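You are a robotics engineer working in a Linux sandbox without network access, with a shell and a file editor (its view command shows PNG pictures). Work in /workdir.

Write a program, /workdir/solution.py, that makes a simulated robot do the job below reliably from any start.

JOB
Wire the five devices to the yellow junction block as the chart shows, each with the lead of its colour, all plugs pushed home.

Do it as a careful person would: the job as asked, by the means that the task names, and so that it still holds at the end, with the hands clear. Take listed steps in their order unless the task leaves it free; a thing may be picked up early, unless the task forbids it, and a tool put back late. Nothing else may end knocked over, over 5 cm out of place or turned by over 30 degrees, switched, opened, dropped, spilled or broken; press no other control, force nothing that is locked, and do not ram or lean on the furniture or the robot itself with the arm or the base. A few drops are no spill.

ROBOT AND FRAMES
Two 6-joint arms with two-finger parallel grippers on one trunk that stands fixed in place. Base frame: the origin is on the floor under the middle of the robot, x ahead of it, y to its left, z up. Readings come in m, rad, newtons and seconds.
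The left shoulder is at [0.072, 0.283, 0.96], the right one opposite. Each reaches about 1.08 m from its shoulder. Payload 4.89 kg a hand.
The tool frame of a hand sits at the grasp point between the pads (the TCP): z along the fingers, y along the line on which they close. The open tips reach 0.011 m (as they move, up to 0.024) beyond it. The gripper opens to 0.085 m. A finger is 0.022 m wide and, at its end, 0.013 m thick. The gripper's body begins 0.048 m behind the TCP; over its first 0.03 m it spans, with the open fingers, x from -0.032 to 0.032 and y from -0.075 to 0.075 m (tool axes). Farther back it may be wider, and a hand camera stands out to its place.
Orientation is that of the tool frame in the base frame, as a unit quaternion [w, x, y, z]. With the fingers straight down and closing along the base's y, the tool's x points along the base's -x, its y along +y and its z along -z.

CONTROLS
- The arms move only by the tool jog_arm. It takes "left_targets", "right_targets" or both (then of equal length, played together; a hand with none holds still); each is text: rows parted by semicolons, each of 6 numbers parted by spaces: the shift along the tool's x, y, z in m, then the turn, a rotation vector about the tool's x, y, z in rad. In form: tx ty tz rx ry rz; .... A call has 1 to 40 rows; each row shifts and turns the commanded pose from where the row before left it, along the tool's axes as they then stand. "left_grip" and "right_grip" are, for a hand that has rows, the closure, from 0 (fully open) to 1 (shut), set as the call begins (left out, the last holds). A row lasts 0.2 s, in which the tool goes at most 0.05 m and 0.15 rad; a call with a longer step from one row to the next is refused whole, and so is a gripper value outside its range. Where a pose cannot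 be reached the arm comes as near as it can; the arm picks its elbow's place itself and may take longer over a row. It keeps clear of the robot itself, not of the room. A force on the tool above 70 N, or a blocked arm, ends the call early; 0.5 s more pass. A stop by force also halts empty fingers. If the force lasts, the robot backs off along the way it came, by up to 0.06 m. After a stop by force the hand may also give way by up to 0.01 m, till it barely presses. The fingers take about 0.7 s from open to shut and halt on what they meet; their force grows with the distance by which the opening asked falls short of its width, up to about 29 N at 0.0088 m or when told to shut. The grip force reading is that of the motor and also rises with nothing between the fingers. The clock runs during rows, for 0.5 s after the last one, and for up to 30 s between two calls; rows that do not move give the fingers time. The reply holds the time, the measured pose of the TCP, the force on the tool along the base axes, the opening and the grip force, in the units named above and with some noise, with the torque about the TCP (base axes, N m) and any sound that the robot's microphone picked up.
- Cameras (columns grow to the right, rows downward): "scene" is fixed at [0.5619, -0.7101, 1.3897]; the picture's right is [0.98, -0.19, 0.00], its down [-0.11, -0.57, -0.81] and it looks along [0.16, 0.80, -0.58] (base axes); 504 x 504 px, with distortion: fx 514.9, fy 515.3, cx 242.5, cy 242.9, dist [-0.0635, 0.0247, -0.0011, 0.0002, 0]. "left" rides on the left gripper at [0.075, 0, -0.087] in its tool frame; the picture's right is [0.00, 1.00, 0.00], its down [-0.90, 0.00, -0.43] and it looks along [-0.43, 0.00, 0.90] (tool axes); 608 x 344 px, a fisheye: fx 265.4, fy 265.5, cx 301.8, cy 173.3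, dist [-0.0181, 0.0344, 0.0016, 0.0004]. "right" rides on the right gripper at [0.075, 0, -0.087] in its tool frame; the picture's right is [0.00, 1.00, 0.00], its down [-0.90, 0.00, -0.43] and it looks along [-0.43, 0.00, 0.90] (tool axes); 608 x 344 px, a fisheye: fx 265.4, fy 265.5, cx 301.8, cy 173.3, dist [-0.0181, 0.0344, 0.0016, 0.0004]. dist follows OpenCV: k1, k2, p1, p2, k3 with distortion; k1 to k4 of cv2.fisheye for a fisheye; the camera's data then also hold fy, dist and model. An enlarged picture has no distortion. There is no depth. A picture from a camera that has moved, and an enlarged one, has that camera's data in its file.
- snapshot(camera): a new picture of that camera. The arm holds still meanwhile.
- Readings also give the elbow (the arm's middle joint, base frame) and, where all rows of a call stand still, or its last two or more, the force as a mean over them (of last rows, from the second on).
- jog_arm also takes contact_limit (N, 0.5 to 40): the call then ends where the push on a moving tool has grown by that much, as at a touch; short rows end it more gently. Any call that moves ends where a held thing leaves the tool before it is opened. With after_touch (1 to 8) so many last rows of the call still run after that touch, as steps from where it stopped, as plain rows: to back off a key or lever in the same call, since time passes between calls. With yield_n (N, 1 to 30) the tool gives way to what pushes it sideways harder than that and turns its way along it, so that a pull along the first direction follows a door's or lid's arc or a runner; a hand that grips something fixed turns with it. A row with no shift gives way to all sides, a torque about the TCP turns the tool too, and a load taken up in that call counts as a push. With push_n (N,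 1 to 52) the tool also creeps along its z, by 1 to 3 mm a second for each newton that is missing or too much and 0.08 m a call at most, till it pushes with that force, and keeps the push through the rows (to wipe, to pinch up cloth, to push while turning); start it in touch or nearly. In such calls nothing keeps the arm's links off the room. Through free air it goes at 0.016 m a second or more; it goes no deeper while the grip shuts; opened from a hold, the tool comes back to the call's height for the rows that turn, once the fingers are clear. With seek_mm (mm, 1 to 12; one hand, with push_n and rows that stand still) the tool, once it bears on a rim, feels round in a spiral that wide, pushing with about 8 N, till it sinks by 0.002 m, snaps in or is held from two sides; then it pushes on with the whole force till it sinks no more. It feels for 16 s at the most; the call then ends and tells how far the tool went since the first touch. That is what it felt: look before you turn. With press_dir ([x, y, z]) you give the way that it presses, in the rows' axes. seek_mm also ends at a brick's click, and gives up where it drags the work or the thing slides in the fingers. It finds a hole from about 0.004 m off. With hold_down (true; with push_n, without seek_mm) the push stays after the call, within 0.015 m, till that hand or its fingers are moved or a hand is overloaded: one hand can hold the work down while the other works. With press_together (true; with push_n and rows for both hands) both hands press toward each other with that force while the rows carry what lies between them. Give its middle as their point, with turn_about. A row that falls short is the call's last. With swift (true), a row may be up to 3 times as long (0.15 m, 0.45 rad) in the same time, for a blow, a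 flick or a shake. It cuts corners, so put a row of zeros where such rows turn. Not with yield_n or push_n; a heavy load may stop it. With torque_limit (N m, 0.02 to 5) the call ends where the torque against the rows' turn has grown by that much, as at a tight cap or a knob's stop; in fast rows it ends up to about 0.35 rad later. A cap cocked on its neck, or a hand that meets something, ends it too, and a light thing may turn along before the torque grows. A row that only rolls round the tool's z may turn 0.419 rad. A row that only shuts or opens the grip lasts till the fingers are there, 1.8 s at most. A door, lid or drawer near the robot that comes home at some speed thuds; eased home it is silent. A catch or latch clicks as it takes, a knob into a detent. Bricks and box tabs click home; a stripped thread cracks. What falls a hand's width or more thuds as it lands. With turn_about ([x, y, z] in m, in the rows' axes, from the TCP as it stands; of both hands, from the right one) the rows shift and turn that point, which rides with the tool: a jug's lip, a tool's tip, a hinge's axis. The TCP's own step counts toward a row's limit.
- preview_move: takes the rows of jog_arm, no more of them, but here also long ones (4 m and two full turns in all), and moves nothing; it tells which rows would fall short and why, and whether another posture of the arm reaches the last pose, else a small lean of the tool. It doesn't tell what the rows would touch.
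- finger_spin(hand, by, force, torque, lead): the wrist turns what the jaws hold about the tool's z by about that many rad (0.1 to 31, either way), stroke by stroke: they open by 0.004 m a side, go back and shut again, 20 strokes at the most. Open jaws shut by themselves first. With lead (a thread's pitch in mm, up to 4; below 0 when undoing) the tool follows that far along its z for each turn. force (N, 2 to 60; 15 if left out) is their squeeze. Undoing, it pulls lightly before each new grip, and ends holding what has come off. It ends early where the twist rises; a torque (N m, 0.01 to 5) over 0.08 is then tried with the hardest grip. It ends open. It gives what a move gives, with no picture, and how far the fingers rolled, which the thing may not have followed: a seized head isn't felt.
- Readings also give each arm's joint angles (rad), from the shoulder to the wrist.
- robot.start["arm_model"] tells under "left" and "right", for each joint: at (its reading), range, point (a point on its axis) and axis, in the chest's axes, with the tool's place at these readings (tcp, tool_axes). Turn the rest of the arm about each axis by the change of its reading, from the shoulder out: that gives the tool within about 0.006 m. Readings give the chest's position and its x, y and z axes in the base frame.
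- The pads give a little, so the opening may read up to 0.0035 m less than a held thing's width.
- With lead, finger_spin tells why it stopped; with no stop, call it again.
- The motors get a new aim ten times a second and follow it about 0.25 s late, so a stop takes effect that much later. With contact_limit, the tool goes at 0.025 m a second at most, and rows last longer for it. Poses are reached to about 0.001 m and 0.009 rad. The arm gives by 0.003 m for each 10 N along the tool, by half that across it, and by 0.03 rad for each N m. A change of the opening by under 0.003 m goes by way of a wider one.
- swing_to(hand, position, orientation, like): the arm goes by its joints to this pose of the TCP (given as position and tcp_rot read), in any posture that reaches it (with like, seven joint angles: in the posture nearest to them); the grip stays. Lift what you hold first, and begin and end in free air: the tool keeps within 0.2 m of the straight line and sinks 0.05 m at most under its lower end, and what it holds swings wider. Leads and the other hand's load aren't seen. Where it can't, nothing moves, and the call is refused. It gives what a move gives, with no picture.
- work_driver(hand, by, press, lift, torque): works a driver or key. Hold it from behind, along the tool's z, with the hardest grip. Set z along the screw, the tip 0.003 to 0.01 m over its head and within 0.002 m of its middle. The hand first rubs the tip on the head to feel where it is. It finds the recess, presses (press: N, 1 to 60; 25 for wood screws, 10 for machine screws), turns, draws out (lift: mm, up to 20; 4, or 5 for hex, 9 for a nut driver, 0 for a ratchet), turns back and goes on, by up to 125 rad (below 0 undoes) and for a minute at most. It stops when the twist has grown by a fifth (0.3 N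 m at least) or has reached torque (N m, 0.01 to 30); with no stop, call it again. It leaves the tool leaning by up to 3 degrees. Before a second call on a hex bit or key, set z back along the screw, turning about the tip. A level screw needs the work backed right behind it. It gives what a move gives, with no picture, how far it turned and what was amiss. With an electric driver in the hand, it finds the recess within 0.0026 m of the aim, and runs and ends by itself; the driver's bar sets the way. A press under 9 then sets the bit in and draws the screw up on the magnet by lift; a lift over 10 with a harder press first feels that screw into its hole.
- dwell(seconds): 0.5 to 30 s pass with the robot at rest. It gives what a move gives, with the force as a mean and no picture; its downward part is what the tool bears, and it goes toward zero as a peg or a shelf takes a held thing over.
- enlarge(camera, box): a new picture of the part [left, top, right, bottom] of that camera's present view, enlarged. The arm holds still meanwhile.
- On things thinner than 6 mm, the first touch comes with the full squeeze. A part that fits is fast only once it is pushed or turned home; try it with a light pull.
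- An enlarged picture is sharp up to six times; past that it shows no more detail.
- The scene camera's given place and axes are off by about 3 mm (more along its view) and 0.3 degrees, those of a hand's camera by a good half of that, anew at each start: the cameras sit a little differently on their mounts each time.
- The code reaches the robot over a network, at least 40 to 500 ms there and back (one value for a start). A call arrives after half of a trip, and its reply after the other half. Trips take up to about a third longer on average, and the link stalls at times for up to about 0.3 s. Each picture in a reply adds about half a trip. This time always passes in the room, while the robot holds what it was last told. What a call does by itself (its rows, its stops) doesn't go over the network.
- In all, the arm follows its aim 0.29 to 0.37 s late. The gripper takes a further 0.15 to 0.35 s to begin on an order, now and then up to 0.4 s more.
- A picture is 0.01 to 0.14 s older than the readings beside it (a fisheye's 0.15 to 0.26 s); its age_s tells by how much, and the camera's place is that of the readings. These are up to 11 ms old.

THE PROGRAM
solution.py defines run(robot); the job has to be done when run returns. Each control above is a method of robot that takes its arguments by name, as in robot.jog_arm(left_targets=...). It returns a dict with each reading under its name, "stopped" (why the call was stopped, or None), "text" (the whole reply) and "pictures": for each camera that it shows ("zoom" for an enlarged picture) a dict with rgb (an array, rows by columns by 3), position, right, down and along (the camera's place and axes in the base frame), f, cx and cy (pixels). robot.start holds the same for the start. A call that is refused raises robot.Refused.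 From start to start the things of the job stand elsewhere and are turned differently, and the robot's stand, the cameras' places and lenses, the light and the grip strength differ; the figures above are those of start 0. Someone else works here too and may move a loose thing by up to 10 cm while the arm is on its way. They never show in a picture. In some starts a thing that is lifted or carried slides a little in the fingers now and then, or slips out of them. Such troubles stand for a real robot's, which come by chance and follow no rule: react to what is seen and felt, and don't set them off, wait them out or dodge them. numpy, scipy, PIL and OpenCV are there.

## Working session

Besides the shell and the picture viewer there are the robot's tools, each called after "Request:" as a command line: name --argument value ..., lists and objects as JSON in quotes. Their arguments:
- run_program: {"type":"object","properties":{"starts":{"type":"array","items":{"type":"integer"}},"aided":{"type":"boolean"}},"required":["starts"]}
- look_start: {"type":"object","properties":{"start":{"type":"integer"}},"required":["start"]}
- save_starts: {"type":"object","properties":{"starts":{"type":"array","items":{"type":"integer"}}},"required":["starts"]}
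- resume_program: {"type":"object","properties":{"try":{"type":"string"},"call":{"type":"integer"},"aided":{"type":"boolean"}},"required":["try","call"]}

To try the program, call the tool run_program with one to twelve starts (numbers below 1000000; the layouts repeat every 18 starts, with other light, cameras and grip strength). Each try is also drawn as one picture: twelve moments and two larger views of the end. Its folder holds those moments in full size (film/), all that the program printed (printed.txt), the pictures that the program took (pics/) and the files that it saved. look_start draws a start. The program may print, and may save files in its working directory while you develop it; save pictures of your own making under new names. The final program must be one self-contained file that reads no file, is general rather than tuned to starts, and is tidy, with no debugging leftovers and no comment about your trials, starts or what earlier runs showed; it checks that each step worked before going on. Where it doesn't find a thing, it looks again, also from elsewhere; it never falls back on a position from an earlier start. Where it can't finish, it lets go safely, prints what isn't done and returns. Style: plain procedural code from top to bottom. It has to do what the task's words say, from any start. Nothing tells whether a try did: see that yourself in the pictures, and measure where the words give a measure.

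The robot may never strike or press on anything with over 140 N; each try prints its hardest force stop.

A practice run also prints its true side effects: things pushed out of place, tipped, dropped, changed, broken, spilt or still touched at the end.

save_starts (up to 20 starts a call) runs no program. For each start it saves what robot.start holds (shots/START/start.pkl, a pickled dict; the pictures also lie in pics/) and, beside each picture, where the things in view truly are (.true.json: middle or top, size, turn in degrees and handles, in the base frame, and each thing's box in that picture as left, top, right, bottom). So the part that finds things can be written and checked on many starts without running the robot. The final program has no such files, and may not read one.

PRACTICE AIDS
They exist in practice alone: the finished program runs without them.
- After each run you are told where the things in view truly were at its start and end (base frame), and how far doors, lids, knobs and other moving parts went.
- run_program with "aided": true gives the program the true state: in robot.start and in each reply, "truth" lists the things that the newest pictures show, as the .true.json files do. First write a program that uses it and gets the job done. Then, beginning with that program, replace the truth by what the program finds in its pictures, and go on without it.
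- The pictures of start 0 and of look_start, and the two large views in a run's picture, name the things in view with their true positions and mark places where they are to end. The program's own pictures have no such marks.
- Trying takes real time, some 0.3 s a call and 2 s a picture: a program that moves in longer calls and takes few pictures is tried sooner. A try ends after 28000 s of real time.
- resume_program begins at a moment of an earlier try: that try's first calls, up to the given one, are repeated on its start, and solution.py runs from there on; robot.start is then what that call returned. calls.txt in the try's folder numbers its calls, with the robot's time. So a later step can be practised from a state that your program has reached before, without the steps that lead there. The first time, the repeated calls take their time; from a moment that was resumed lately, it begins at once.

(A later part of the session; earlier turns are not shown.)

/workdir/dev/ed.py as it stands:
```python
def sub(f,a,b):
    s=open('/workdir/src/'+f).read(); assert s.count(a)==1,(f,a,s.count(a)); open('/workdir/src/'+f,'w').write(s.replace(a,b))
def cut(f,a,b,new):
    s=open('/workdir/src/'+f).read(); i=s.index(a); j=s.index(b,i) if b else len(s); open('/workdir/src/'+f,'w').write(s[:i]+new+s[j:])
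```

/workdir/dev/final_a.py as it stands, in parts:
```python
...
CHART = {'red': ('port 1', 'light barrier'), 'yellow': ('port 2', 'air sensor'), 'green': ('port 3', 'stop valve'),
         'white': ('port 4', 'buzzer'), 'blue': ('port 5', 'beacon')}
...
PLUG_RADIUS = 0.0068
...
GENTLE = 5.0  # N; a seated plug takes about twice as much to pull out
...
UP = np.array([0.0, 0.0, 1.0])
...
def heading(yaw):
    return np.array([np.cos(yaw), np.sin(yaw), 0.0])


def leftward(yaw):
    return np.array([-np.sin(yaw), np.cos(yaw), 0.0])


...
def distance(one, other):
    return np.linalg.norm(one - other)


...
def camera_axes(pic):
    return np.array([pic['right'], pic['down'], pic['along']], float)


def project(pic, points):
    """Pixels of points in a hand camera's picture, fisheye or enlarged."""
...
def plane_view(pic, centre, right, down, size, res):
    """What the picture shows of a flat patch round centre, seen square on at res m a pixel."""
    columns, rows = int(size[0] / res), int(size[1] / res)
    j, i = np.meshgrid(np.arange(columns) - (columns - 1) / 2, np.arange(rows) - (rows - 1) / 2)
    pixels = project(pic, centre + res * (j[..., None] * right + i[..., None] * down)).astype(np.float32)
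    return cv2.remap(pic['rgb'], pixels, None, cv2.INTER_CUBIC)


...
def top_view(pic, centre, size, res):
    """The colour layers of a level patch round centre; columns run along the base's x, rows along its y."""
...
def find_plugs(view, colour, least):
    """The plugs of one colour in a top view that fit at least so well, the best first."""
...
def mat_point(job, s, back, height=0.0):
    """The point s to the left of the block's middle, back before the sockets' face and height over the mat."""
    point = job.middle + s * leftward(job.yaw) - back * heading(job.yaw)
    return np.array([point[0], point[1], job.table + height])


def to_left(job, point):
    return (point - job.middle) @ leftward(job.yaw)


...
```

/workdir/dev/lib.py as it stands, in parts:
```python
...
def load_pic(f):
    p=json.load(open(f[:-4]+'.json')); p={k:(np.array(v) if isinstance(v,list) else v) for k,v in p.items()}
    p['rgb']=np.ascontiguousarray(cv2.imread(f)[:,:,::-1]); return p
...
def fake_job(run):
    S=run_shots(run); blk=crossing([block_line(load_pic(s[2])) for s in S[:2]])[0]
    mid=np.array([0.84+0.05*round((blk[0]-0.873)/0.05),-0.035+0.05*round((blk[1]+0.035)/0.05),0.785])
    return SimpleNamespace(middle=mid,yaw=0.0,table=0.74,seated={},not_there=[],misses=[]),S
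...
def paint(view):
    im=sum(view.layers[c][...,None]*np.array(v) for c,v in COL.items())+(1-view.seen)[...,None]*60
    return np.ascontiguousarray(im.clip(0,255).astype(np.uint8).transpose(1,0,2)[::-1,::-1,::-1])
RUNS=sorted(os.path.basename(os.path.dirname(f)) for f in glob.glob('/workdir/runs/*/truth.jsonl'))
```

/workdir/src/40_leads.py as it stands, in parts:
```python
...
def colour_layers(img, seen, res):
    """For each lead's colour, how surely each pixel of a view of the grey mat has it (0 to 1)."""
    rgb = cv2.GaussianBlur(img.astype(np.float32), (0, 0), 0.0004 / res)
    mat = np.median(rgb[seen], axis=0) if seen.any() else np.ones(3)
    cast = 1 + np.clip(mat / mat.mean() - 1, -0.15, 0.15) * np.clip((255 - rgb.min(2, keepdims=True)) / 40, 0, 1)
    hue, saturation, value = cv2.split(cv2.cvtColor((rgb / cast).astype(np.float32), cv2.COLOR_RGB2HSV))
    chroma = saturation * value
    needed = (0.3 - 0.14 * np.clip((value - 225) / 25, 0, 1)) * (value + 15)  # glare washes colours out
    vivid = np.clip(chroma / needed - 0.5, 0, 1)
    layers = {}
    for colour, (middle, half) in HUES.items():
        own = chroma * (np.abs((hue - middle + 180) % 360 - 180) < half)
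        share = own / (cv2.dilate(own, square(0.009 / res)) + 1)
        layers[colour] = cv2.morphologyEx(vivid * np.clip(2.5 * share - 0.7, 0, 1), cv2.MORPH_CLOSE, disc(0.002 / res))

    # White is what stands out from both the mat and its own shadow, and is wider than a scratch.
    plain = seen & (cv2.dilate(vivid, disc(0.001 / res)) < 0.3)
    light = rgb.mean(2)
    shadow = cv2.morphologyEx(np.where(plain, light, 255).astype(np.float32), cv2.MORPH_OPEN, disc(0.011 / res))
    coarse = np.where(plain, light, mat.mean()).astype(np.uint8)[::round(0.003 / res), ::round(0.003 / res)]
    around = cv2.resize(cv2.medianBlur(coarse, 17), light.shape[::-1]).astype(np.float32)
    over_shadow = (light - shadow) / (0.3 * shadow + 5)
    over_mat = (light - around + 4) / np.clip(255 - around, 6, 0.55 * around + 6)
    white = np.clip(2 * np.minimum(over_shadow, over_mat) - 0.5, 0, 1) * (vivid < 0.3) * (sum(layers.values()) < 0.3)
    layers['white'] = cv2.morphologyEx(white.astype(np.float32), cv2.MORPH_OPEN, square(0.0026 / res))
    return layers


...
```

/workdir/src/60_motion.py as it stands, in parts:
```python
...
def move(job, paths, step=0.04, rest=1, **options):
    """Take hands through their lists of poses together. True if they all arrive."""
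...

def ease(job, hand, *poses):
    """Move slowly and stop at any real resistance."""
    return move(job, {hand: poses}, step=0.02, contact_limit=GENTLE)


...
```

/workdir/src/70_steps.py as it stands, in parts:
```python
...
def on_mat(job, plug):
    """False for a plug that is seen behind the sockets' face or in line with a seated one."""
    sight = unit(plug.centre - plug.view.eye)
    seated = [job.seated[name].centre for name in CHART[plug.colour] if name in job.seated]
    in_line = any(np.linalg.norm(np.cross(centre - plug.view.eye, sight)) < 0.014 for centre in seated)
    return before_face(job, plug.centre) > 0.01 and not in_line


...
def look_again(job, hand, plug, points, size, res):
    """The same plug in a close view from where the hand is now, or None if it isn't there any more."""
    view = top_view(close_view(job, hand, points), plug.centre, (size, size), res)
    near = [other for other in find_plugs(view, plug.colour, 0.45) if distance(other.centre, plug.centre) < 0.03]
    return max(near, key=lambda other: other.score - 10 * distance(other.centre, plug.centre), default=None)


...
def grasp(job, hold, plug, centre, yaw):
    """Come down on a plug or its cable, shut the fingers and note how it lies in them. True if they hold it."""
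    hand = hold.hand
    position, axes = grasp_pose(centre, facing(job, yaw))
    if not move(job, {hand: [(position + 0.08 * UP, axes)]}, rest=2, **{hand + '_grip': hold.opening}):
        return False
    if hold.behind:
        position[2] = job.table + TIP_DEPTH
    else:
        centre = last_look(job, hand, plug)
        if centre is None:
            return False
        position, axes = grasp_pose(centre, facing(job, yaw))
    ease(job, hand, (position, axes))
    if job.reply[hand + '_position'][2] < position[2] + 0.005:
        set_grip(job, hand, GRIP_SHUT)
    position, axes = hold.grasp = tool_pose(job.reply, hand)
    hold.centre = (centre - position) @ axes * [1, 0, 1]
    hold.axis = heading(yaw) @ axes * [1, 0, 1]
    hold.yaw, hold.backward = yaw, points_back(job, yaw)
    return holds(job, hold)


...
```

View /tmp/a.png

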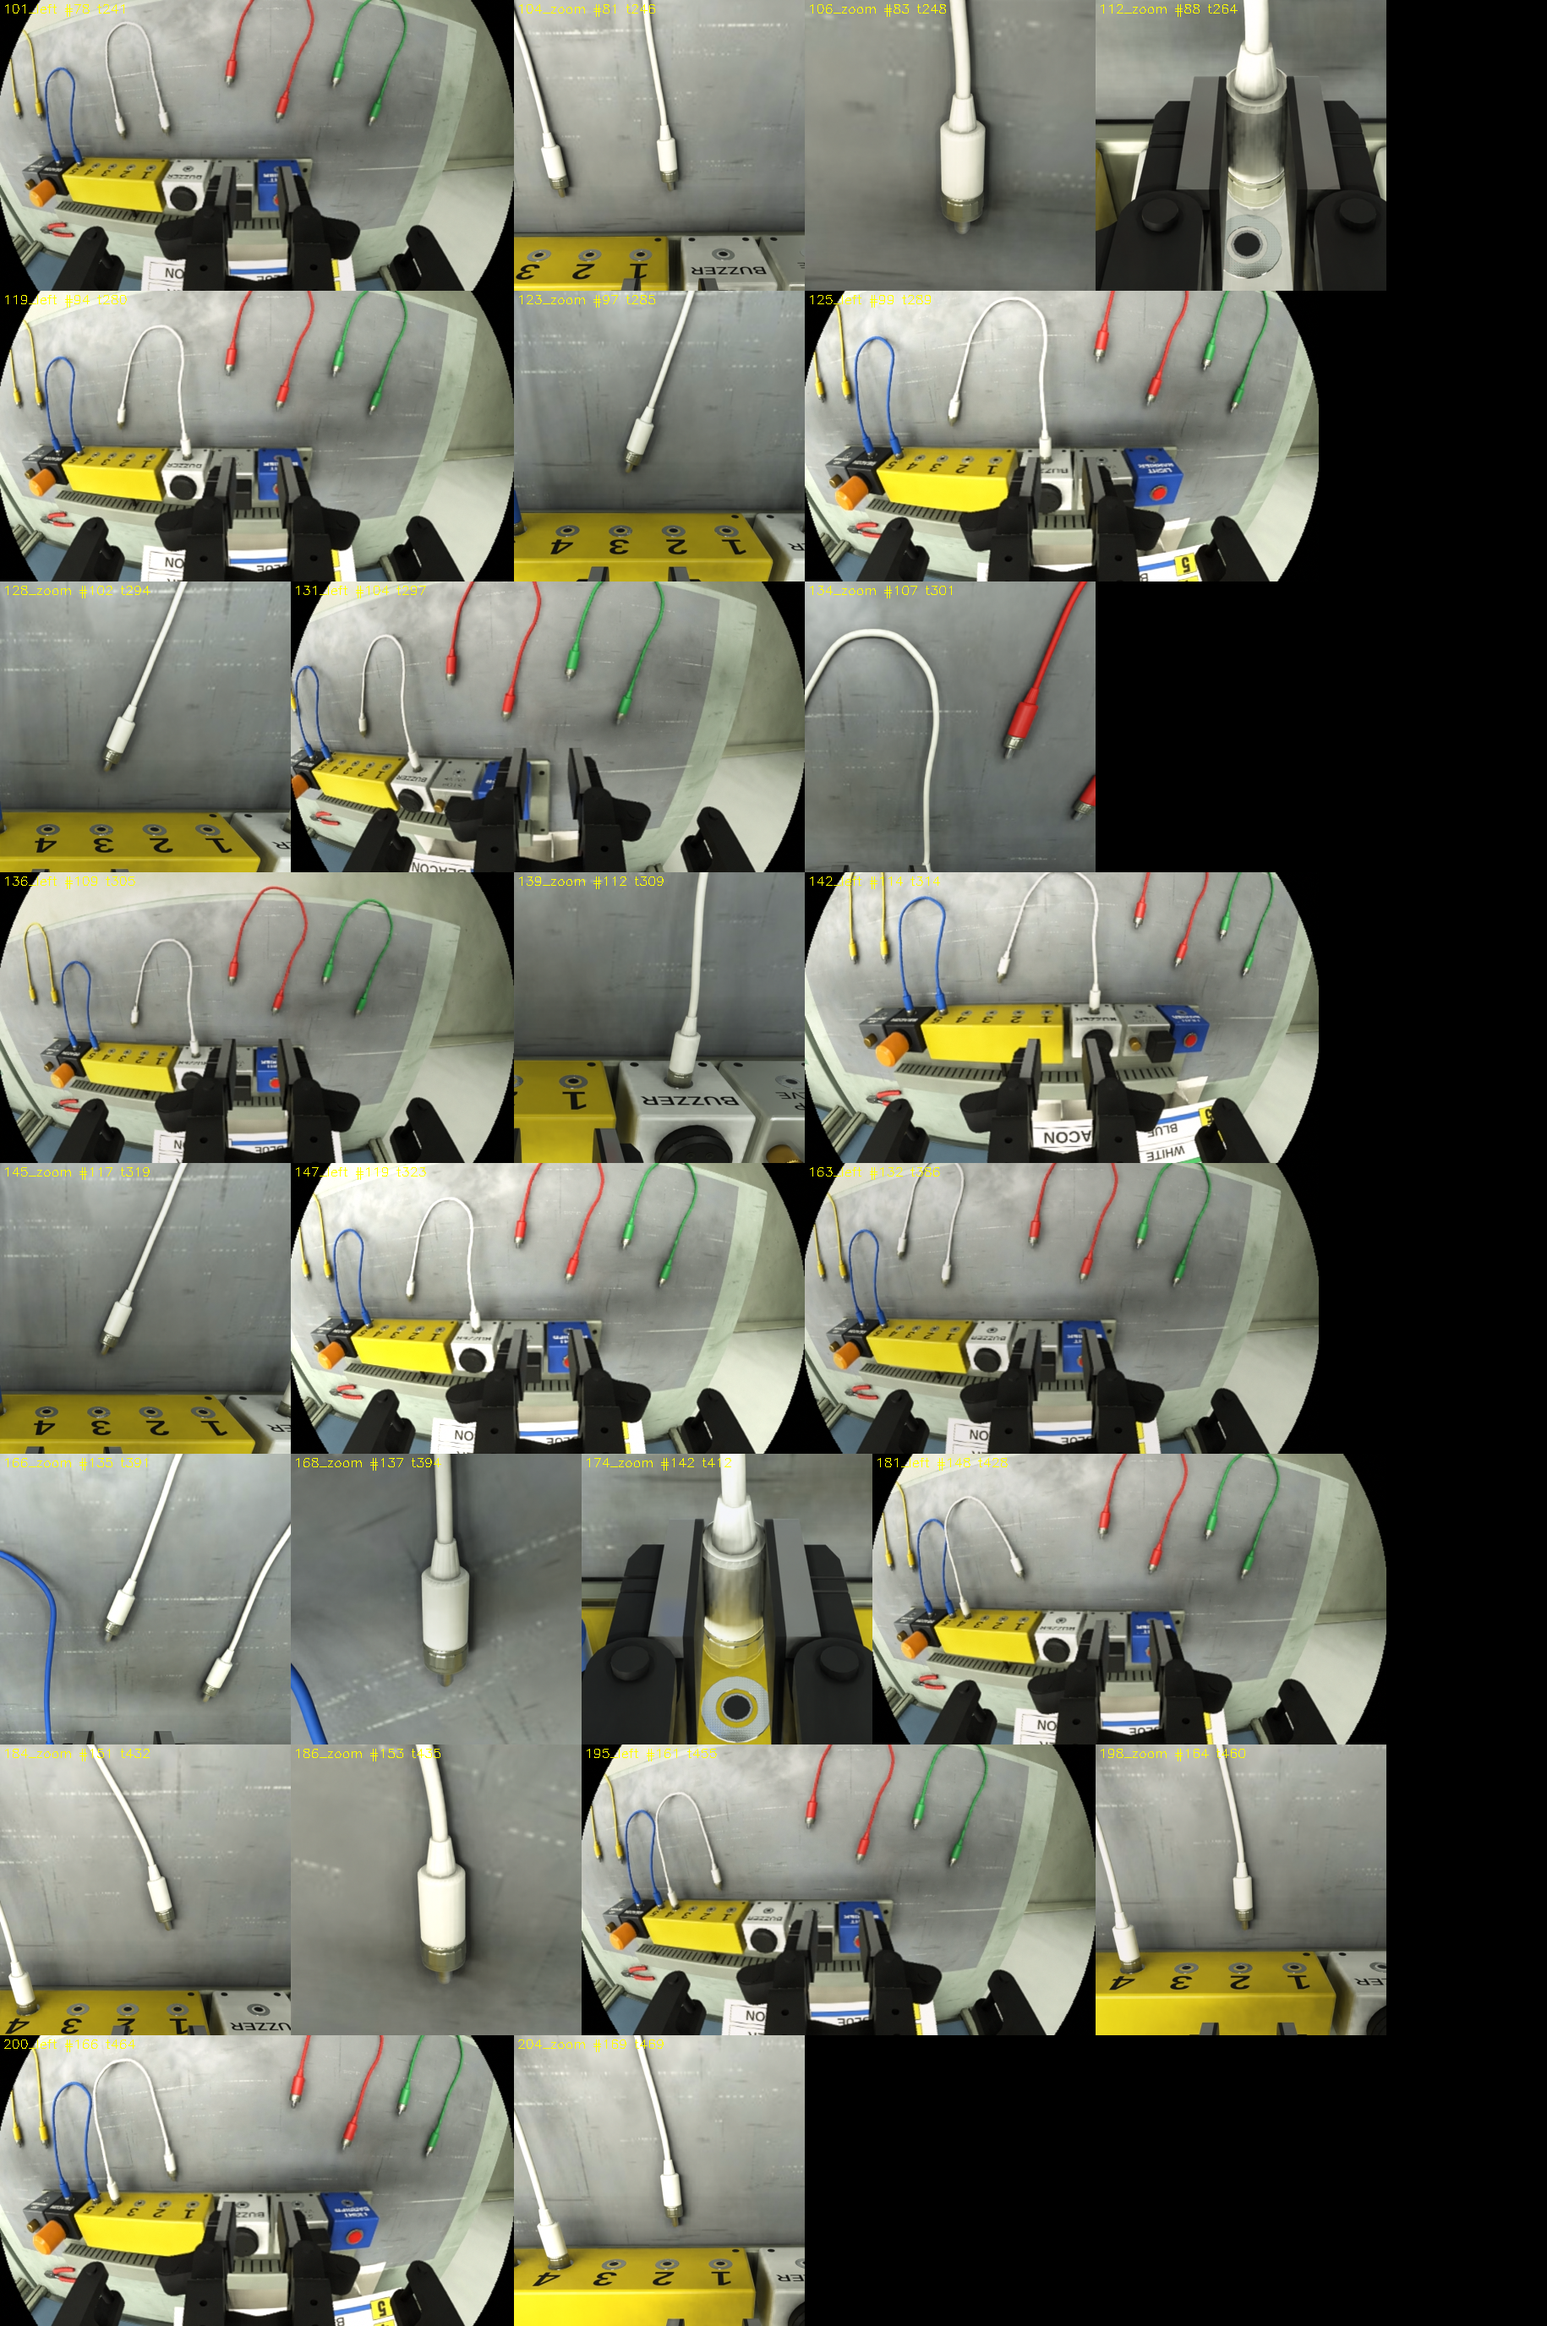

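```bash
cd /workdir && cat dev/lib.py; cat runs/022_start1915/pics/123_zoom.json | head -40
```

```text
import glob,json,os,time,sys,pickle
sys.path.insert(0,'/workdir/dev')
for _f in sorted(glob.glob('/workdir/src/[1-9]*.py')): exec(compile(''.join(l if not l.rstrip().endswith('# DEV') else '\n' for l in open(_f)),_f,'exec'))
from at import pictures
np.set_printoptions(precision=3,suppress=True,linewidth=200)
def load_pic(f):
    p=json.load(open(f[:-4]+'.json')); p={k:(np.array(v) if isinstance(v,list) else v) for k,v in p.items()}
    p['rgb']=np.ascontiguousarray(cv2.imread(f)[:,:,::-1]); return p
def run_shots(run):
    """(call, time, file, truth, last readings)"""
    P,a,b=pictures(run); T={}
    for l in open('/workdir/runs/%s/truth.jsonl'%run):
        n,name,kw,t,last=json.loads(l); T[n]=(t,last)
    return [(n,t,f,*T.get(n,([],{}))) for n,t,f in P]
def fake_job(run):
    S=run_shots(run); blk=crossing([block_line(load_pic(s[2])) for s in S[:2]])[0]
    mid=np.array([0.84+0.05*round((blk[0]-0.873)/0.05),-0.035+0.05*round((blk[1]+0.035)/0.05),0.785])
    return SimpleNamespace(middle=mid,yaw=0.0,table=0.74,seated={},not_there=[],misses=[]),S
def mat_views(job,S):
    """pairs of look-over views"""
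    for a,b in zip(S[4:],S[5:]):
        if a[2].endswith('left.png') and b[2].endswith('right.png') and b[0]==a[0]+1:
            V=[]
            for s in (a,b):
                p=load_pic(s[2]); V.append(top_view(p,mat_point(job,to_left(job,p['position']),0.135,PLUG_RADIUS),(0.29,0.64),0.001)); V[-1].pic=p
            yield a[0],a[1],V,a[3]+b[3]
COL={'red':(255,0,0),'yellow':(255,255,0),'green':(0,255,0),'blue':(0,80,255),'white':(255,255,255)}
def paint(view):
    im=sum(view.layers[c][...,None]*np.array(v) for c,v in COL.items())+(1-view.seen)[...,None]*60
    return np.ascontiguousarray(im.clip(0,255).astype(np.uint8).transpose(1,0,2)[::-1,::-1,::-1])
RUNS=sorted(os.path.basename(os.path.dirname(f)) for f in glob.glob('/workdir/runs/*/truth.jsonl'))
{"position": [0.7757, -0.0221, 0.9872], "right": [0.0029, 1.0, 0.0], "down": [0.8558, -0.0025, 0.5173], "along": [0.5173, -0.0014, -0.8558], "f": 632.5, "cx": 259.7, "cy": 526.2, "age_s": 0.234}
```

```bash
cd /workdir && cat > /tmp/w.py <<'EOF'
exec(open('/workdir/dev/lib.py').read())
ims=[]
for n in (123,128,145,198,204):
    p=load_pic('/workdir/runs/022_start1915/pics/%d_zoom.png'%n)
    px={123:(152,170),128:(145,180),145:(142,185),198:(175,175),204:(187,178)}[n]
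    d=np.array([(px[0]-p['cx'])/p['f'],(px[1]-p['cy'])/p['f'],1])@camera_axes(p); k=p['rgb'].shape[0]/344
    d=np.array([(px[0]*k-p['cx'])/p['f'],(px[1]*k-p['cy'])/p['f'],1])@camera_axes(p)
    c=p['position']+d*(0.7468-p['position'][2])/d[2]
    img=plane_view(p,c,heading(0),leftward(0),(0.27,0.27),0.0005); v=top_view(p,c,(0.27,0.27),0.0005)
    print(n,c,np.median(img[v.seen>0],axis=0),[(round(q.score,2),np.round((q.centre-c)*1000)) for q in find_plugs(v,'white',0.2)])
    ims.append(np.vstack([img.transpose(1,0,2)[::-1,::-1,::-1],paint(v)]))
cv2.imwrite('/tmp/a.png',cv2.resize(np.hstack(ims),None,fx=.7,fy=.7,interpolation=cv2.INTER_AREA))
EOF
python3 /tmp/w.py
```

```text
123 [ 0.825 -0.019  0.747] [127. 125.  86.] [(np.float64(0.45), array([-1.,  7.,  0.])), (np.float64(0.42), array([ 87., 129.,   0.]))]
128 [ 0.826 -0.018  0.747] [125. 125.  91.] [(np.float64(0.4), array([ 81., 130.,   0.]))]
145 [ 0.827 -0.017  0.747] [122. 122.  88.] [(np.float64(0.43), array([-3.,  9.,  0.])), (np.float64(0.39), array([ 81., 129.,   0.]))]
198 [0.845 0.009 0.747] [149. 143.  97.] [(np.float64(0.67), array([ 47., -99.,   0.])), (np.float64(0.38), array([-2.,  1.,  0.]))]
204 [0.841 0.011 0.747] [174. 168. 121.] [(np.float64(0.85), array([  50., -106.,    0.])), (np.float64(0.75), array([ 7., -3.,  0.]))]
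```

View /tmp/a.png

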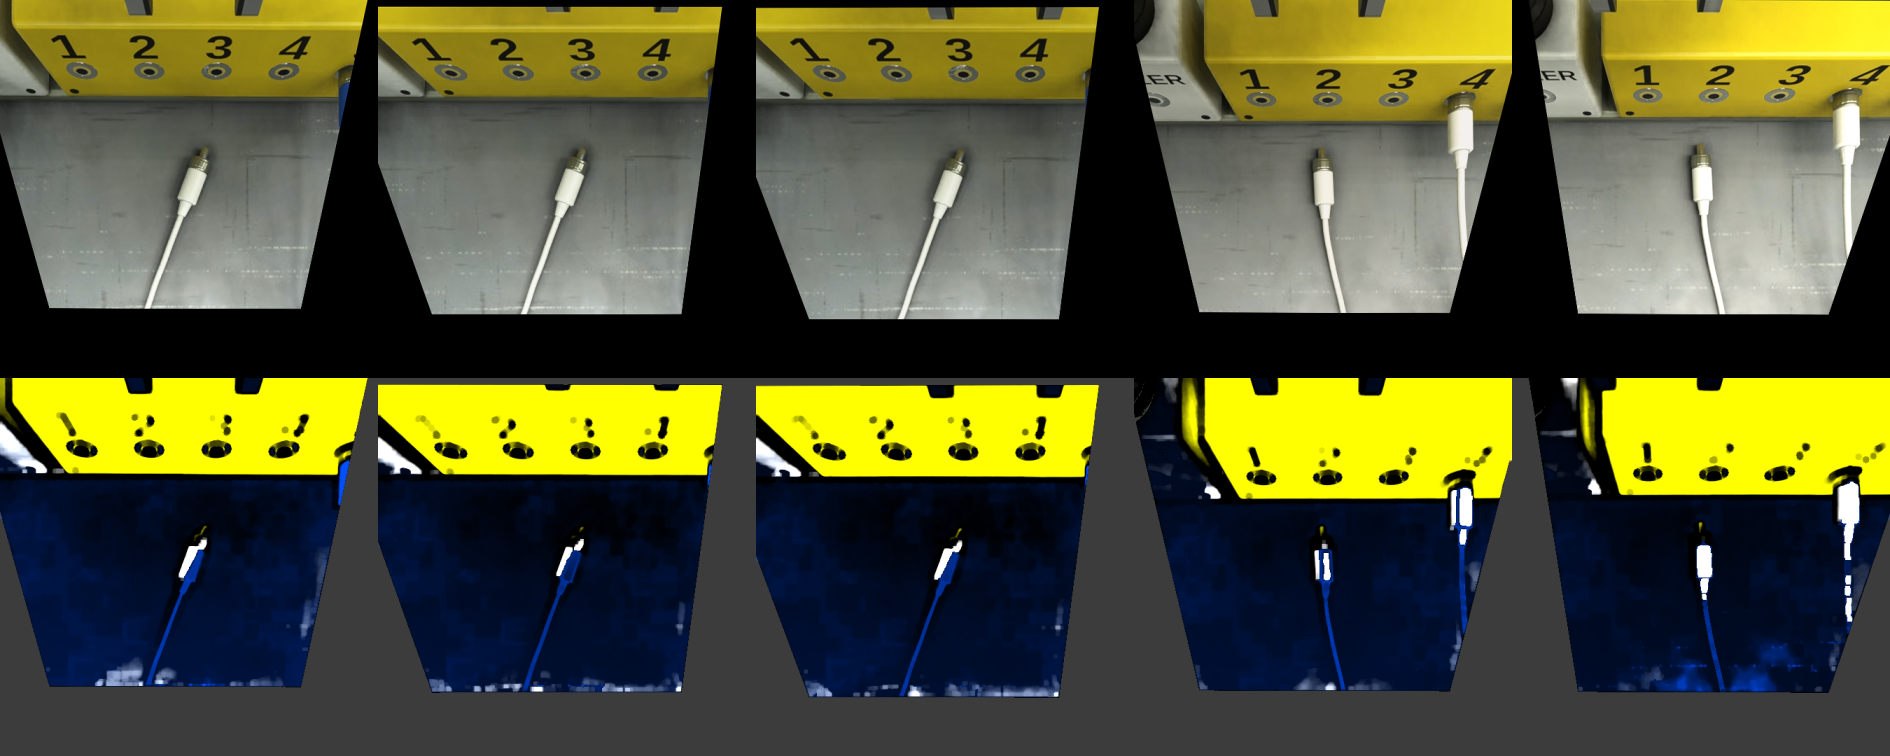

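```bash
cd /workdir && cp src/40_leads.py /tmp/old_leads.py && python3 - <<'EOF'
exec(open('/workdir/dev/ed.py').read())
sub('40_leads.py', """    mat = np.median(rgb[seen], axis=0) if seen.any() else np.ones(3)
""", """    greyish = seen & (rgb.min(2) > 0.7 * rgb.max(2))
    mat = np.median(rgb[greyish], axis=0) if greyish.any() else np.ones(3)
""")
EOF
python3 /tmp/w.py
cat > dev/t_reg.py <<'EOF'
exec(open('/workdir/dev/lib.py').read())
from multiprocessing import Pool
cv2.setNumThreads(1)
NEW=colour_layers
G=dict(globals()); exec(''.join(l for l in open('/tmp/old_leads.py') if not l.rstrip().endswith('# DEV')),G); OLD=G['colour_layers']
def best(v,c,col):
    n=[p for p in find_plugs(v,col,0.2) if distance(p.centre[:2],c[:2])<0.012]
    return (n[0].score,distance(n[0].centre[:2],c[:2])) if n else (0,0)
def one(run):
    global colour_layers
    job,S=fake_job(run); out=[]
    for i,(n,t,f,T,last) in enumerate(S):
        p=load_pic(f); lying=[q for q in T if q['name'].endswith('plug') and q['centre'][2]<0.749]
        if f.endswith('zoom.png') and p['position'][2]>0.95:
            if not lying: continue
            q=min(lying,key=lambda q:distance(project(p,np.array(q['centre'])),np.array(p['rgb'].shape[1::-1])*[.5,.62])); c=np.array(q['centre']); r=[]
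            for colour_layers in (OLD,NEW): r+=best(top_view(p,c,(0.27,0.27),0.0005),c,q['name'].split()[0])
            out.append(('close',run,n,q['name'].split()[0],*r))
        elif not f.endswith('zoom.png') and i>3 and i%3==0:
            V=[]
            for colour_layers in (OLD,NEW): V.append(top_view(p,mat_point(job,to_left(job,p['position']),0.135,PLUG_RADIUS),(0.29,0.64),0.001))
            for q in lying:
                c=np.array(q['centre'])
                if abs(c[1]-p['position'][1])<0.22: out.append(('over',run,n,q['name'].split()[0],*best(V[0],c,q['name'].split()[0]),*best(V[1],c,q['name'].split()[0])))
    return out
R=sum(Pool(4).map(one,[r for r in RUNS if r[:3] in('013','014','016','020','021')]),[])
for kind in('close','over'):
    for col in CHART:
        a=np.array([r[4:] for r in R if r[0]==kind and r[3]==col]); print(kind,col,len(a),'old',np.percentile(a[:,0],[1,5,25,50]),'new',np.percentile(a[:,2],[1,5,25,50]),'<.55:',(a[:,0]<.55).sum(),(a[:,2]<.55).sum(),'err',1000*a[:,1].mean().round(5),1000*a[:,3].mean().round(5))
print([(r[:4],round(r[4],2),round(r[6],2)) for r in R if r[6]<r[4]-0.08])
print([(r[1:4],round(r[6],2)) for r in R if r[0]=='close' and r[6]<0.6])
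EOF
nproc; time python3 dev/t_reg.py
```

```text
123 [ 0.825 -0.019  0.747] [127. 125.  86.] [(np.float64(0.86), array([ 5., -4.,  0.])), (np.float64(0.36), array([ 88., 129.,   0.]))]
128 [ 0.826 -0.018  0.747] [125. 125.  91.] [(np.float64(0.87), array([ 4., -3.,  0.])), (np.float64(0.34), array([ 81., 130.,   0.]))]
145 [ 0.827 -0.017  0.747] [122. 122.  88.] [(np.float64(0.87), array([ 3., -4.,  0.])), (np.float64(0.32), array([ 81., 130.,   0.]))]
198 [0.845 0.009 0.747] [149. 143.  97.] [(np.float64(0.89), array([ 4., -1.,  0.])), (np.float64(0.77), array([  47., -100.,    0.]))]
204 [0.841 0.011 0.747] [174. 168. 121.] [(np.float64(0.88), array([ 7., -1.,  0.])), (np.float64(0.78), array([  50., -106.,    0.]))]
2
close red 77 old [0.376 0.89  0.924 0.928] new [0.383 0.889 0.924 0.928] <.55: 2 2 err 1.89 1.89
close yellow 61 old [0.53  0.902 0.925 0.929] new [0.53  0.902 0.924 0.928] <.55: 1 1 err 1.9400000000000002 1.9400000000000002
close green 97 old [0.    0.    0.915 0.925] new [0.    0.    0.916 0.925] <.55: 15 15 err 1.63 1.63
close white 83 old [0.    0.    0.859 0.88 ] new [0.    0.831 0.868 0.883] <.55: 7 2 err 2.34 2.21
close blue 58 old [0.846 0.877 0.927 0.931] new [0.846 0.877 0.927 0.931] <.55: 0 0 err 2.07 2.07
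over red 183 old [0.784 0.851 0.883 0.893] new [0.785 0.85  0.882 0.892] <.55: 0 0 err 2.72 2.72
over yellow 216 old [0.806 0.847 0.867 0.879] new [0.806 0.846 0.866 0.879] <.55: 0 0 err 2.33 2.34
over green 197 old [0.842 0.859 0.87  0.886] new [0.842 0.858 0.87  0.886] <.55: 0 0 err 2.8 2.8
over white 168 old [0.617 0.689 0.795 0.838] new [0.617 0.69  0.795 0.838] <.55: 0 0 err 3.2399999999999998 3.2399999999999998
over blue 78 old [0.786 0.849 0.885 0.89 ] new [0.786 0.85  0.885 0.89 ] <.55: 0 0 err 2.75 2.76
[]
[(('013_start54', 12, 'yellow'), 0), (('014_start85', 280, 'red'), np.float64(0.5)), (('014_start85', 305, 'green'), 0), (('014_start85', 313, 'green'), 0), (('014_start85', 318, 'green'), 0), (('014_start85', 347, 'green'), 0), (('014_start85', 355, 'green'), 0), (('014_start85', 360, 'green'), 0), (('014_start85', 365, 'green'), 0), (('014_start85', 370, 'green'), 0), (('014_start85', 388, 'green'), 0), (('014_start85', 396, 'green'), 0), (('014_start85', 401, 'green'), 0), (('014_start85', 406, 'green'), 0), (('014_start85', 411, 'green'), 0), (('014_start85', 416, 'green'), 0), (('014_start85', 421, 'green'), 0), (('016_start85', 259, 'white'), 0), (('016_start85', 264, 'white'), 0), (('020_start102', 158, 'red'), 0)]
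real	3m23.266s
user	6m17.011s
sys	0m12.395s
```

```bash
cd /workdir && show(){ awk -v a="$2" '$0 ~ "^t="a" "{p=1;next} p&&/^t=/{exit} p' runs/$1/log.txt | cut -c1-200; }; show 021_start90 30; show 020_start102 217; show 020_start102 726; show 020_start97 550; show 020_start106 287; show 021_start99 244; show 020_start102 482; show 020_start97 373
```

```text
>>> park green 0.35>0.37
look green 0.352/0.141/-5 s0.93 err -1.0 -1.4 -0.2 yaw -1 tilt 90
sites [(-15, 0.0)]
  #20 36.6 l [0.6884 0.3172 0.8428] F [-1.0, -0.2, 0.6] w 0.0249  
last 0.353/0.135/-4 s0.87 err 5.3 -1.1 -0.2 yaw 0 tilt 90
height 15.3 miss 0.7
  #22 41.2 l [0.6894 0.3174 0.7668] F [0.0, 0.3, 0.2] w 0.0249 contact_limit stopped in row 5 (left hand): the force on the tool changed by as much as was asked; the commanded pose now lies on the row
  #23 43.4 l [0.6893 0.3174 0.7673] F [-0.5, -0.4, 1.9] w 0.013  
  #24 45.6 l [0.6898 0.3164 0.796 ] F [-0.1, 0.0, -0.1] w 0.0 contact_limit stopped in row 3 (left hand): the held thing left the tool; the commanded pose is now the measured one stopped in row 3 (lef
  #25 47.7 l [0.6899 0.3165 0.7958] F [0.2, -0.4, 0.0] w 0.0249  
  #26 51.2 l [0.6759 0.3184 0.8573] F [-0.8, -0.4, -0.6] w 0.0249 contact_limit  
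>>>   no hold

>>> park blue -0.14>-0.14
look blue -0.144/0.086/14 s0.94 err -2.1 -2.4 0.9 yaw 0 tilt 90
sites [(-15, 0.0)]
  #65 223.0 r [ 0.7923 -0.1298  0.8471] F [0.2, -0.9, 0.4] w 0.0245  
last -0.143/0.083/13 s0.88 err 0.7 -1.6 0.9 yaw -0 tilt 90
height 6.8 miss 0.1
  #67 227.3 r [ 0.7938 -0.1322  0.7694] F [0.1, -0.4, -0.4] w 0.0245 contact_limit  
  #68 229.2 r [ 0.7938 -0.1322  0.7695] F [0.3, -0.2, 0.4] w 0.0127  
  #69 231.4 r [ 0.7926 -0.1329  0.7966] F [0.0, 0.0, 0.1] w 0.0002 contact_limit stopped in row 2 (right hand): the held thing left the tool; the commanded pose is now the measured one stopped in row 
  #70 233.3 r [ 0.7926 -0.1328  0.7971] F [0.3, 0.0, 0.6] w 0.0244  
  #71 236.7 r [ 0.7767 -0.137   0.8582] F [1.1, 0.1, -0.1] w 0.0244 contact_limit  
>>>   no hold

>>> join yellow -0.25 air sensor
look yellow -0.253/0.136/15 s0.93 err -2.8 -2.0 0.9 yaw 0 tilt 90
sites [(-15, 0.0)]
  #253 731.9 r [ 0.7443 -0.242   0.8459] F [-0.8, 0.2, -0.9] w 0.0246  
last -0.254/0.131/14 s0.88 err 1.5 -2.5 0.9 yaw -1 tilt 90
height 8.6 miss 1.1
  #255 736.3 r [ 0.7425 -0.2446  0.766 ] F [0.1, 0.5, -0.3] w 0.0246 contact_limit  
  #256 738.4 r [ 0.7423 -0.2444  0.7661] F [-0.5, 0.4, 0.5] w 0.0126  
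  #257 740.5 r [ 0.743  -0.2439  0.7961] F [-0.1, 0.4, 0.9] w 0.0 contact_limit stopped in row 3 (right hand): the held thing left the tool; the commanded pose is now the measured one stopped in row 3
  #258 742.5 r [ 0.7429 -0.2438  0.7965] F [-0.3, 0.5, 0.8] w 0.0247  
  #259 745.9 r [ 0.726  -0.2478  0.8579] F [-0.2, -0.3, 0.4] w 0.0247 contact_limit  
>>>   no hold

>>> join green 0.37 stop valve
look green 0.367/0.140/-11 s0.93 err -0.8 -1.3 0.0 yaw -1 tilt 90
sites [(-15, 0.0)]
  #204 556.1 l [0.7355 0.3308 0.8464] F [-0.4, 0.4, 0.1] w 0.0248  
last 0.368/0.139/-10 s0.88 err 0.7 0.0 0.0 yaw 0 tilt 90
height 2.3 miss 0.9
  #206 560.4 l [0.7363 0.3332 0.7669] F [0.3, -0.6, -0.1] w 0.0248 contact_limit stopped in row 6 (left hand): the force on the tool changed by as much as was asked; the commanded pose now lies on the
  #207 562.6 l [0.7363 0.3332 0.7674] F [0.5, 0.1, 0.4] w 0.0129  
  #208 564.7 l [0.7363 0.3338 0.795 ] F [1.0, -0.7, 0.1] w 0.0001 contact_limit stopped in row 3 (left hand): the held thing left the tool; the commanded pose is now the measured one stopped in row 3 
  #209 566.6 l [0.7362 0.3337 0.7951] F [0.9, -0.4, -0.6] w 0.025  
  #210 570.0 l [0.7216 0.3355 0.8574] F [-0.2, -0.1, 0.4] w 0.025 contact_limit  
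>>>   no hold

>>> join white -0.01 port 4
look white -0.015/0.054/176 s0.66 err -4.8 1.0 0.3 yaw 177 tilt 90
sites [(-13, 0.0)]
  #97 292.6 r [ 0.7786 -0.0474  0.8462] F [0.0, -0.3, 0.1] w 0.0253  
last -0.016/0.045/0 s0.88 err 3.7 -0.3 0.3 yaw 0 tilt 90
height 18.3 miss 0.2
  #99 294.2 r [ 0.7787 -0.0474  0.8462] F [-0.5, 0.0, -0.5] w 0.0253  
  #100 295.9 r [ 0.7735 -0.0476  0.8638] F [0.6, -0.8, -0.1] w 0.0253 contact_limit  
>>>   no hold

>>> join white -0.02 port 4
look white -0.017/0.072/-180 s0.61 err -8.5 1.8 0.5 yaw -180 tilt 90
sites [(-2, 0.0)]
  #82 251.1 r [ 0.7568 -0.1015  0.8492] F [0.2, -0.4, 0.4] w 0.0246  
last -0.016/0.062/0 s0.89 err 1.0 2.6 0.5 yaw 0 tilt 90
height 20.3 miss 0.4
  #84 253.2 r [ 0.7568 -0.1015  0.8491] F [0.2, -0.3, -0.4] w 0.0246  
  #85 255.2 r [ 0.754  -0.0999  0.8676] F [-0.6, -1.5, 0.4] w 0.0246 contact_limit  
>>>   no hold

>>> join white 0.18 port 4
look white 0.170/-0.010/-177 s0.54 err 25.5 24.1 -38.1 yaw -178 tilt 91
sites [(184, 0.0), (680, 0.036), (637, 0.041), (575, 0.046), (546, 0.051), (541, 0.056), (560, 0.061), (575, 0.066), (597, 0.071), (653, 0.076), (734, 0.081)]
  #159 488.5 l [0.8914 0.1815 0.8593] F [-3.7, -0.6, 18.7] w 0.0257  
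  #160 490.0 l [0.8914 0.1816 0.8593] F [-3.7, -0.5, 17.4] w 0.0257  
  #161 491.1 l [0.8909 0.1819 0.8598] F [-1.6, 0.6, 1.5] w 0.0248 contact_limit stopped in row 1 (left hand): the force on the tool changed by as much as was asked; the commanded pose now lies on the 
  #162 492.8 l [0.887  0.182  0.8787] F [-0.1, 0.3, -0.3] w 0.0248 contact_limit  
>>>   no hold

>>> join white 0.01 port 4
look white 0.022/0.058/138 s0.45 err -3.6 8.1 0.0 yaw 157 tilt 90
sites [(103, 0.0)]
  #127 379.9 r [ 0.8223 -0.0062  0.8464] F [0.1, 1.4, 0.9] w 0.0249  
last 0.010/0.051/-19 s0.85 err 3.6 -3.4 0.0 yaw -0 tilt 90
height 21.9 miss 0.3
  #129 381.6 r [ 0.8224 -0.0063  0.8464] F [0.4, 0.1, 0.6] w 0.0249  
  #130 383.3 r [ 0.819  -0.002   0.8655] F [-0.3, 0.0, 0.2] w 0.0251 contact_limit  
>>>   no hold
```

```bash
cd /workdir && python3 - <<'EOF'
exec(open('/workdir/dev/ed.py').read())
sub('70_steps.py', """    near = [other for other in find_plugs(view, plug.colour, 0.45) if distance(other.centre, plug.centre) < 0.03]
""", """    near = [other for other in find_plugs(view, plug.colour, 0.45)
            if on_mat(job, other) and distance(other.centre, plug.centre) < 0.03]
""")
sub('70_steps.py', """    if not move(job, {hand: [(position + 0.08 * UP, axes)]}, rest=2, **{hand + '_grip': hold.opening}):
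""", """    if not ease(job, hand, (position + 0.08 * UP, axes), rest=2, **{hand + '_grip': hold.opening}):
""")
sub('60_motion.py', '''def ease(job, hand, *poses):
    """Move slowly and stop at any real resistance."""
    return move(job, {hand: poses}, step=0.02, contact_limit=GENTLE)
''', '''def ease(job, hand, *poses, **options):
    """Move slowly and stop at any real resistance."""
    return move(job, {hand: poses}, step=0.02, contact_limit=GENTLE, **options)
''')
EOF
./build.sh dev; grep -h "^look\|^last" runs/02[01]*/log.txt runs/016*/log.txt | grep -v None | awk '{for(i=1;i<=NF;i++) if ($i ~ /\//){split($i,a,"/"); print a[2], $0}}' | sort -n | head -12
```

```text
1203 solution.py
-0.010 look white 0.170/-0.010/-177 s0.54 err 25.5 24.1 -38.1 yaw -178 tilt 91
0.026 last 0.379/0.026/-19 s0.88 err 4.3 -1.5 -0.1 yaw -0 tilt 90
0.027 look green 0.413/0.027/-25 s0.92 err 0.9 -0.4 0.5 yaw -1 tilt 90
0.029 last 0.235/0.029/-9 s0.87 err 0.0 0.1 1.7 yaw -0 tilt 90
0.029 look green 0.380/0.029/-19 s0.93 err 1.3 -0.7 -0.1 yaw -0 tilt 90
0.031 look white 0.233/0.031/-10 s0.87 err -2.2 -2.4 1.7 yaw -1 tilt 90
0.035 look red 0.221/0.035/-27 s0.93 err -0.0 -0.7 0.9 yaw -1 tilt 90
0.039 last -0.016/0.039/0 s0.87 err 3.5 0.9 0.0 yaw 1 tilt 90
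0.039 last 0.218/0.039/0 s0.88 err 3.7 -1.2 1.2 yaw 1 tilt 90
0.039 last 0.387/0.039/-11 s0.87 err 1.1 1.2 1.0 yaw -1 tilt 90
0.041 last 0.085/0.041/-4 s0.89 err 4.1 -3.2 1.2 yaw -0 tilt 90
0.041 look red 0.218/0.041/0 s0.93 err 1.9 -0.4 1.2 yaw 1 tilt 90
```

Request:
run_program --starts '[1915,102,90,2931]' --aided true

```text
start 1915: the program ran to its end; ended at 943 s after 267 calls; force stops 0; side effects: none; picture: runs/024_start1915/film.png
truly, at the start (base frame, m): green lead middle [0.737, 0.306, 0.743]; green plug middle [0.844, 0.346, 0.746], turned -92.0 degrees; green plug middle [0.841, 0.256, 0.746], turned -92.0 degrees; red lead middle [0.681, 0.165, 0.743]; red plug middle [0.795, 0.157, 0.746], turned -117.0 degrees; red plug middle [0.754, 0.077, 0.746], turned -117.0 degrees; white lead middle [0.724, 0.012, 0.743]; white plug middle [0.826, 0.067, 0.746], turned -87.0 degrees; white plug middle [0.831, -0.023, 0.746], turned -87.0 degrees; blue lead middle [0.671, -0.085, 0.743]; blue plug middle [0.786, -0.083, 0.746], turned -113.0 degrees; blue plug middle [0.751, -0.167, 0.746], turned -113.0 degrees; yellow lead middle [0.673, -0.28, 0.743]; yellow plug middle [0.783, -0.246, 0.746], turned -96.0 degrees; yellow plug middle [0.773, -0.336, 0.746], turned -96.0 degrees
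truly, at the end (base frame, m): green lead middle [0.79, 0.074, 0.776]; green plug middle [0.874, -0.035, 0.785], turned -91.0 degrees; green plug middle [0.874, 0.18, 0.785], turned -89.0 degrees; red lead middle [0.783, 0.147, 0.764]; red plug middle [0.874, 0.25, 0.785], turned -90.0 degrees; red plug middle [0.874, 0.045, 0.785], turned -90.0 degrees; white lead middle [0.78, 0.015, 0.763]; white plug middle [0.874, 0.11, 0.785], turned -90.0 degrees; white plug middle [0.874, -0.075, 0.785], turned -90.0 degrees; blue lead middle [0.789, -0.116, 0.768]; blue plug middle [0.874, -0.115, 0.785], turned -91.0 degrees; blue plug middle [0.874, -0.18, 0.785], turned -89.0 degrees; yellow lead middle [0.796, -0.12, 0.773]; yellow plug middle [0.874, -0.249, 0.785], turned -93.0 degrees; yellow plug middle [0.874, 0.005, 0.785], turned -89.0 degrees
All five devices are wired.

start 102: the program ran to its end; ended at 1287 s after 372 calls; force stops 0; side effects: none; picture: runs/024_start102/film.png
truly, at the start (base frame, m): green lead middle [0.712, 0.392, 0.743]; green plug middle [0.825, 0.382, 0.746], turned -118.0 degrees; green plug middle [0.783, 0.303, 0.746], turned -118.0 degrees; red lead middle [0.69, 0.194, 0.743]; red plug middle [0.795, 0.237, 0.746], turned -91.0 degrees; red plug middle [0.794, 0.147, 0.746], turned -91.0 degrees; white lead middle [0.721, 0.005, 0.743]; white plug middle [0.805, 0.083, 0.746], turned -70.0 degrees; white plug middle [0.835, -0.002, 0.746], turned -70.0 degrees; blue lead middle [0.684, -0.127, 0.743]; blue plug middle [0.772, -0.053, 0.746], turned -73.0 degrees; blue plug middle [0.798, -0.139, 0.746], turned -73.0 degrees; yellow lead middle [0.729, -0.247, 0.743]; yellow plug middle [0.836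, -0.206, 0.746], turned -92.0 degrees; yellow plug middle [0.833, -0.296, 0.746], turned -92.0 degrees
truly, at the end (base frame, m): green lead middle [0.79, 0.125, 0.778]; green plug middle [0.874, 0.016, 0.785], turned -92.0 degrees; green plug middle [0.874, 0.23, 0.785], turned -90.0 degrees; red lead middle [0.782, 0.196, 0.765]; red plug middle [0.874, 0.3, 0.785], turned -90.0 degrees; red plug middle [0.874, 0.095, 0.785], turned -90.0 degrees; white lead middle [0.78, 0.067, 0.763]; white plug middle [0.874, 0.16, 0.785], turned -90.0 degrees; white plug middle [0.874, -0.025, 0.785], turned -91.0 degrees; blue lead middle [0.772, -0.099, 0.764]; blue plug middle [0.874, -0.065, 0.785], turned -89.0 degrees; blue plug middle [0.874, -0.13, 0.785], turned -90.0 degrees; yellow lead middle [0.801, -0.073, 0.783]; yellow plug middle [0.874, -0.2, 0.785], turned -91.0 degrees; yellow plug middle [0.874, 0.055, 0.785], turned -89.0 degrees
All five devices are wired.

start 90: the program ran to its end; ended at 1187 s after 323 calls; force stops 0; side effects: none; picture: runs/024_start90/film.png
truly, at the start (base frame, m): green lead middle [0.589, 0.283, 0.743]; green plug middle [0.698, 0.318, 0.746], turned -95.0 degrees; green plug middle [0.69, 0.228, 0.746], turned -95.0 degrees; red lead middle [0.625, 0.125, 0.743]; red plug middle [0.721, 0.181, 0.746], turned -82.0 degrees; red plug middle [0.737, 0.101, 0.746], turned -82.0 degrees; white lead middle [0.679, 0.032, 0.743]; white plug middle [0.792, 0.046, 0.746], turned -107.0 degrees; white plug middle [0.768, -0.041, 0.746], turned -105.0 degrees; blue lead middle [0.653, -0.147, 0.745]; blue plug middle [0.745, -0.09, 0.746], turned -85.0 degrees; blue plug middle [0.77, -0.176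, 0.746], turned -84.0 degrees; yellow lead middle [0.647, -0.153, 0.743]; yellow plug middle [0.769, -0.133, 0.746], turned -103.0 degrees; yellow plug middle [0.728, -0.223, 0.746], turned -100.0 degrees
truly, at the end (base frame, m): green lead middle [0.74, 0.074, 0.778]; green plug middle [0.824, -0.035, 0.785], turned -91.0 degrees; green plug middle [0.824, 0.18, 0.785], turned -90.0 degrees; red lead middle [0.732, 0.146, 0.765]; red plug middle [0.824, 0.25, 0.785], turned -90.0 degrees; red plug middle [0.824, 0.045, 0.785], turned -90.0 degrees; white lead middle [0.73, 0.017, 0.763]; white plug middle [0.824, 0.11, 0.785], turned -90.0 degrees; white plug middle [0.824, -0.075, 0.785], turned -90.0 degrees; blue lead middle [0.724, -0.139, 0.763]; blue plug middle [0.824, -0.115, 0.785], turned -90.0 degrees; blue plug middle [0.824, -0.18, 0.785], turned -90.0 degrees; yellow lead middle [0.746, -0.122, 0.782]; yellow plug middle [0.824, -0.25, 0.785], turned -91.0 degrees; yellow plug middle [0.824, 0.005, 0.785], turned -90.0 degrees
All five devices are wired.

start 2931: the program ran to its end; ended at 1428 s after 381 calls; force stops 0; side effects: none; picture: runs/024_start2931/film.png
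truly, at the start (base frame, m): green lead middle [0.621, 0.239, 0.742]; green plug middle [0.723, 0.29, 0.746], turned -87.0 degrees; green plug middle [0.728, 0.2, 0.747], turned -86.0 degrees; red lead middle [0.743, 0.185, 0.743]; red plug middle [0.847, 0.232, 0.746], turned -89.0 degrees; red plug middle [0.848, 0.142, 0.746], turned -89.0 degrees; white lead middle [0.737, 0.061, 0.743]; white plug middle [0.845, 0.101, 0.746], turned -94.0 degrees; white plug middle [0.839, 0.011, 0.746], turned -94.0 degrees; blue lead middle [0.693, -0.066, 0.743]; blue plug middle [0.759, 0.026, 0.747], turned -73.0 degrees; blue plug middle [0.786, -0.06, 0.746], turned -73.0 degrees; yellow lead middle [0.604, -0.115, 0.739]; yellow plug middle [0.715, -0.089, 0.747], turned -100.0 degrees; yellow plug middle [0.699, -0.178, 0.746], turned -100.0 degrees
truly, at the end (base frame, m): green lead middle [0.789, 0.124, 0.775]; green plug middle [0.874, 0.015, 0.785], turned -91.0 degrees; green plug middle [0.874, 0.23, 0.785], turned -90.0 degrees; red lead middle [0.783, 0.197, 0.763]; red plug middle [0.874, 0.3, 0.785], turned -90.0 degrees; red plug middle [0.874, 0.095, 0.785], turned -91.0 degrees; white lead middle [0.78, 0.065, 0.762]; white plug middle [0.874, 0.16, 0.785], turned -90.0 degrees; white plug middle [0.874, -0.025, 0.785], turned -90.0 degrees; blue lead middle [0.786, -0.12, 0.766]; blue plug middle [0.874, -0.065, 0.785], turned -90.0 degrees; blue plug middle [0.874, -0.13, 0.785], turned -90.0 degrees; yellow lead middle [0.799, -0.072, 0.776]; yellow plug middle [0.874, -0.2, 0.785], turned -91.0 degrees; yellow plug middle [0.874, 0.055, 0.785], turned -90.0 degrees
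All five devices are wired.
```

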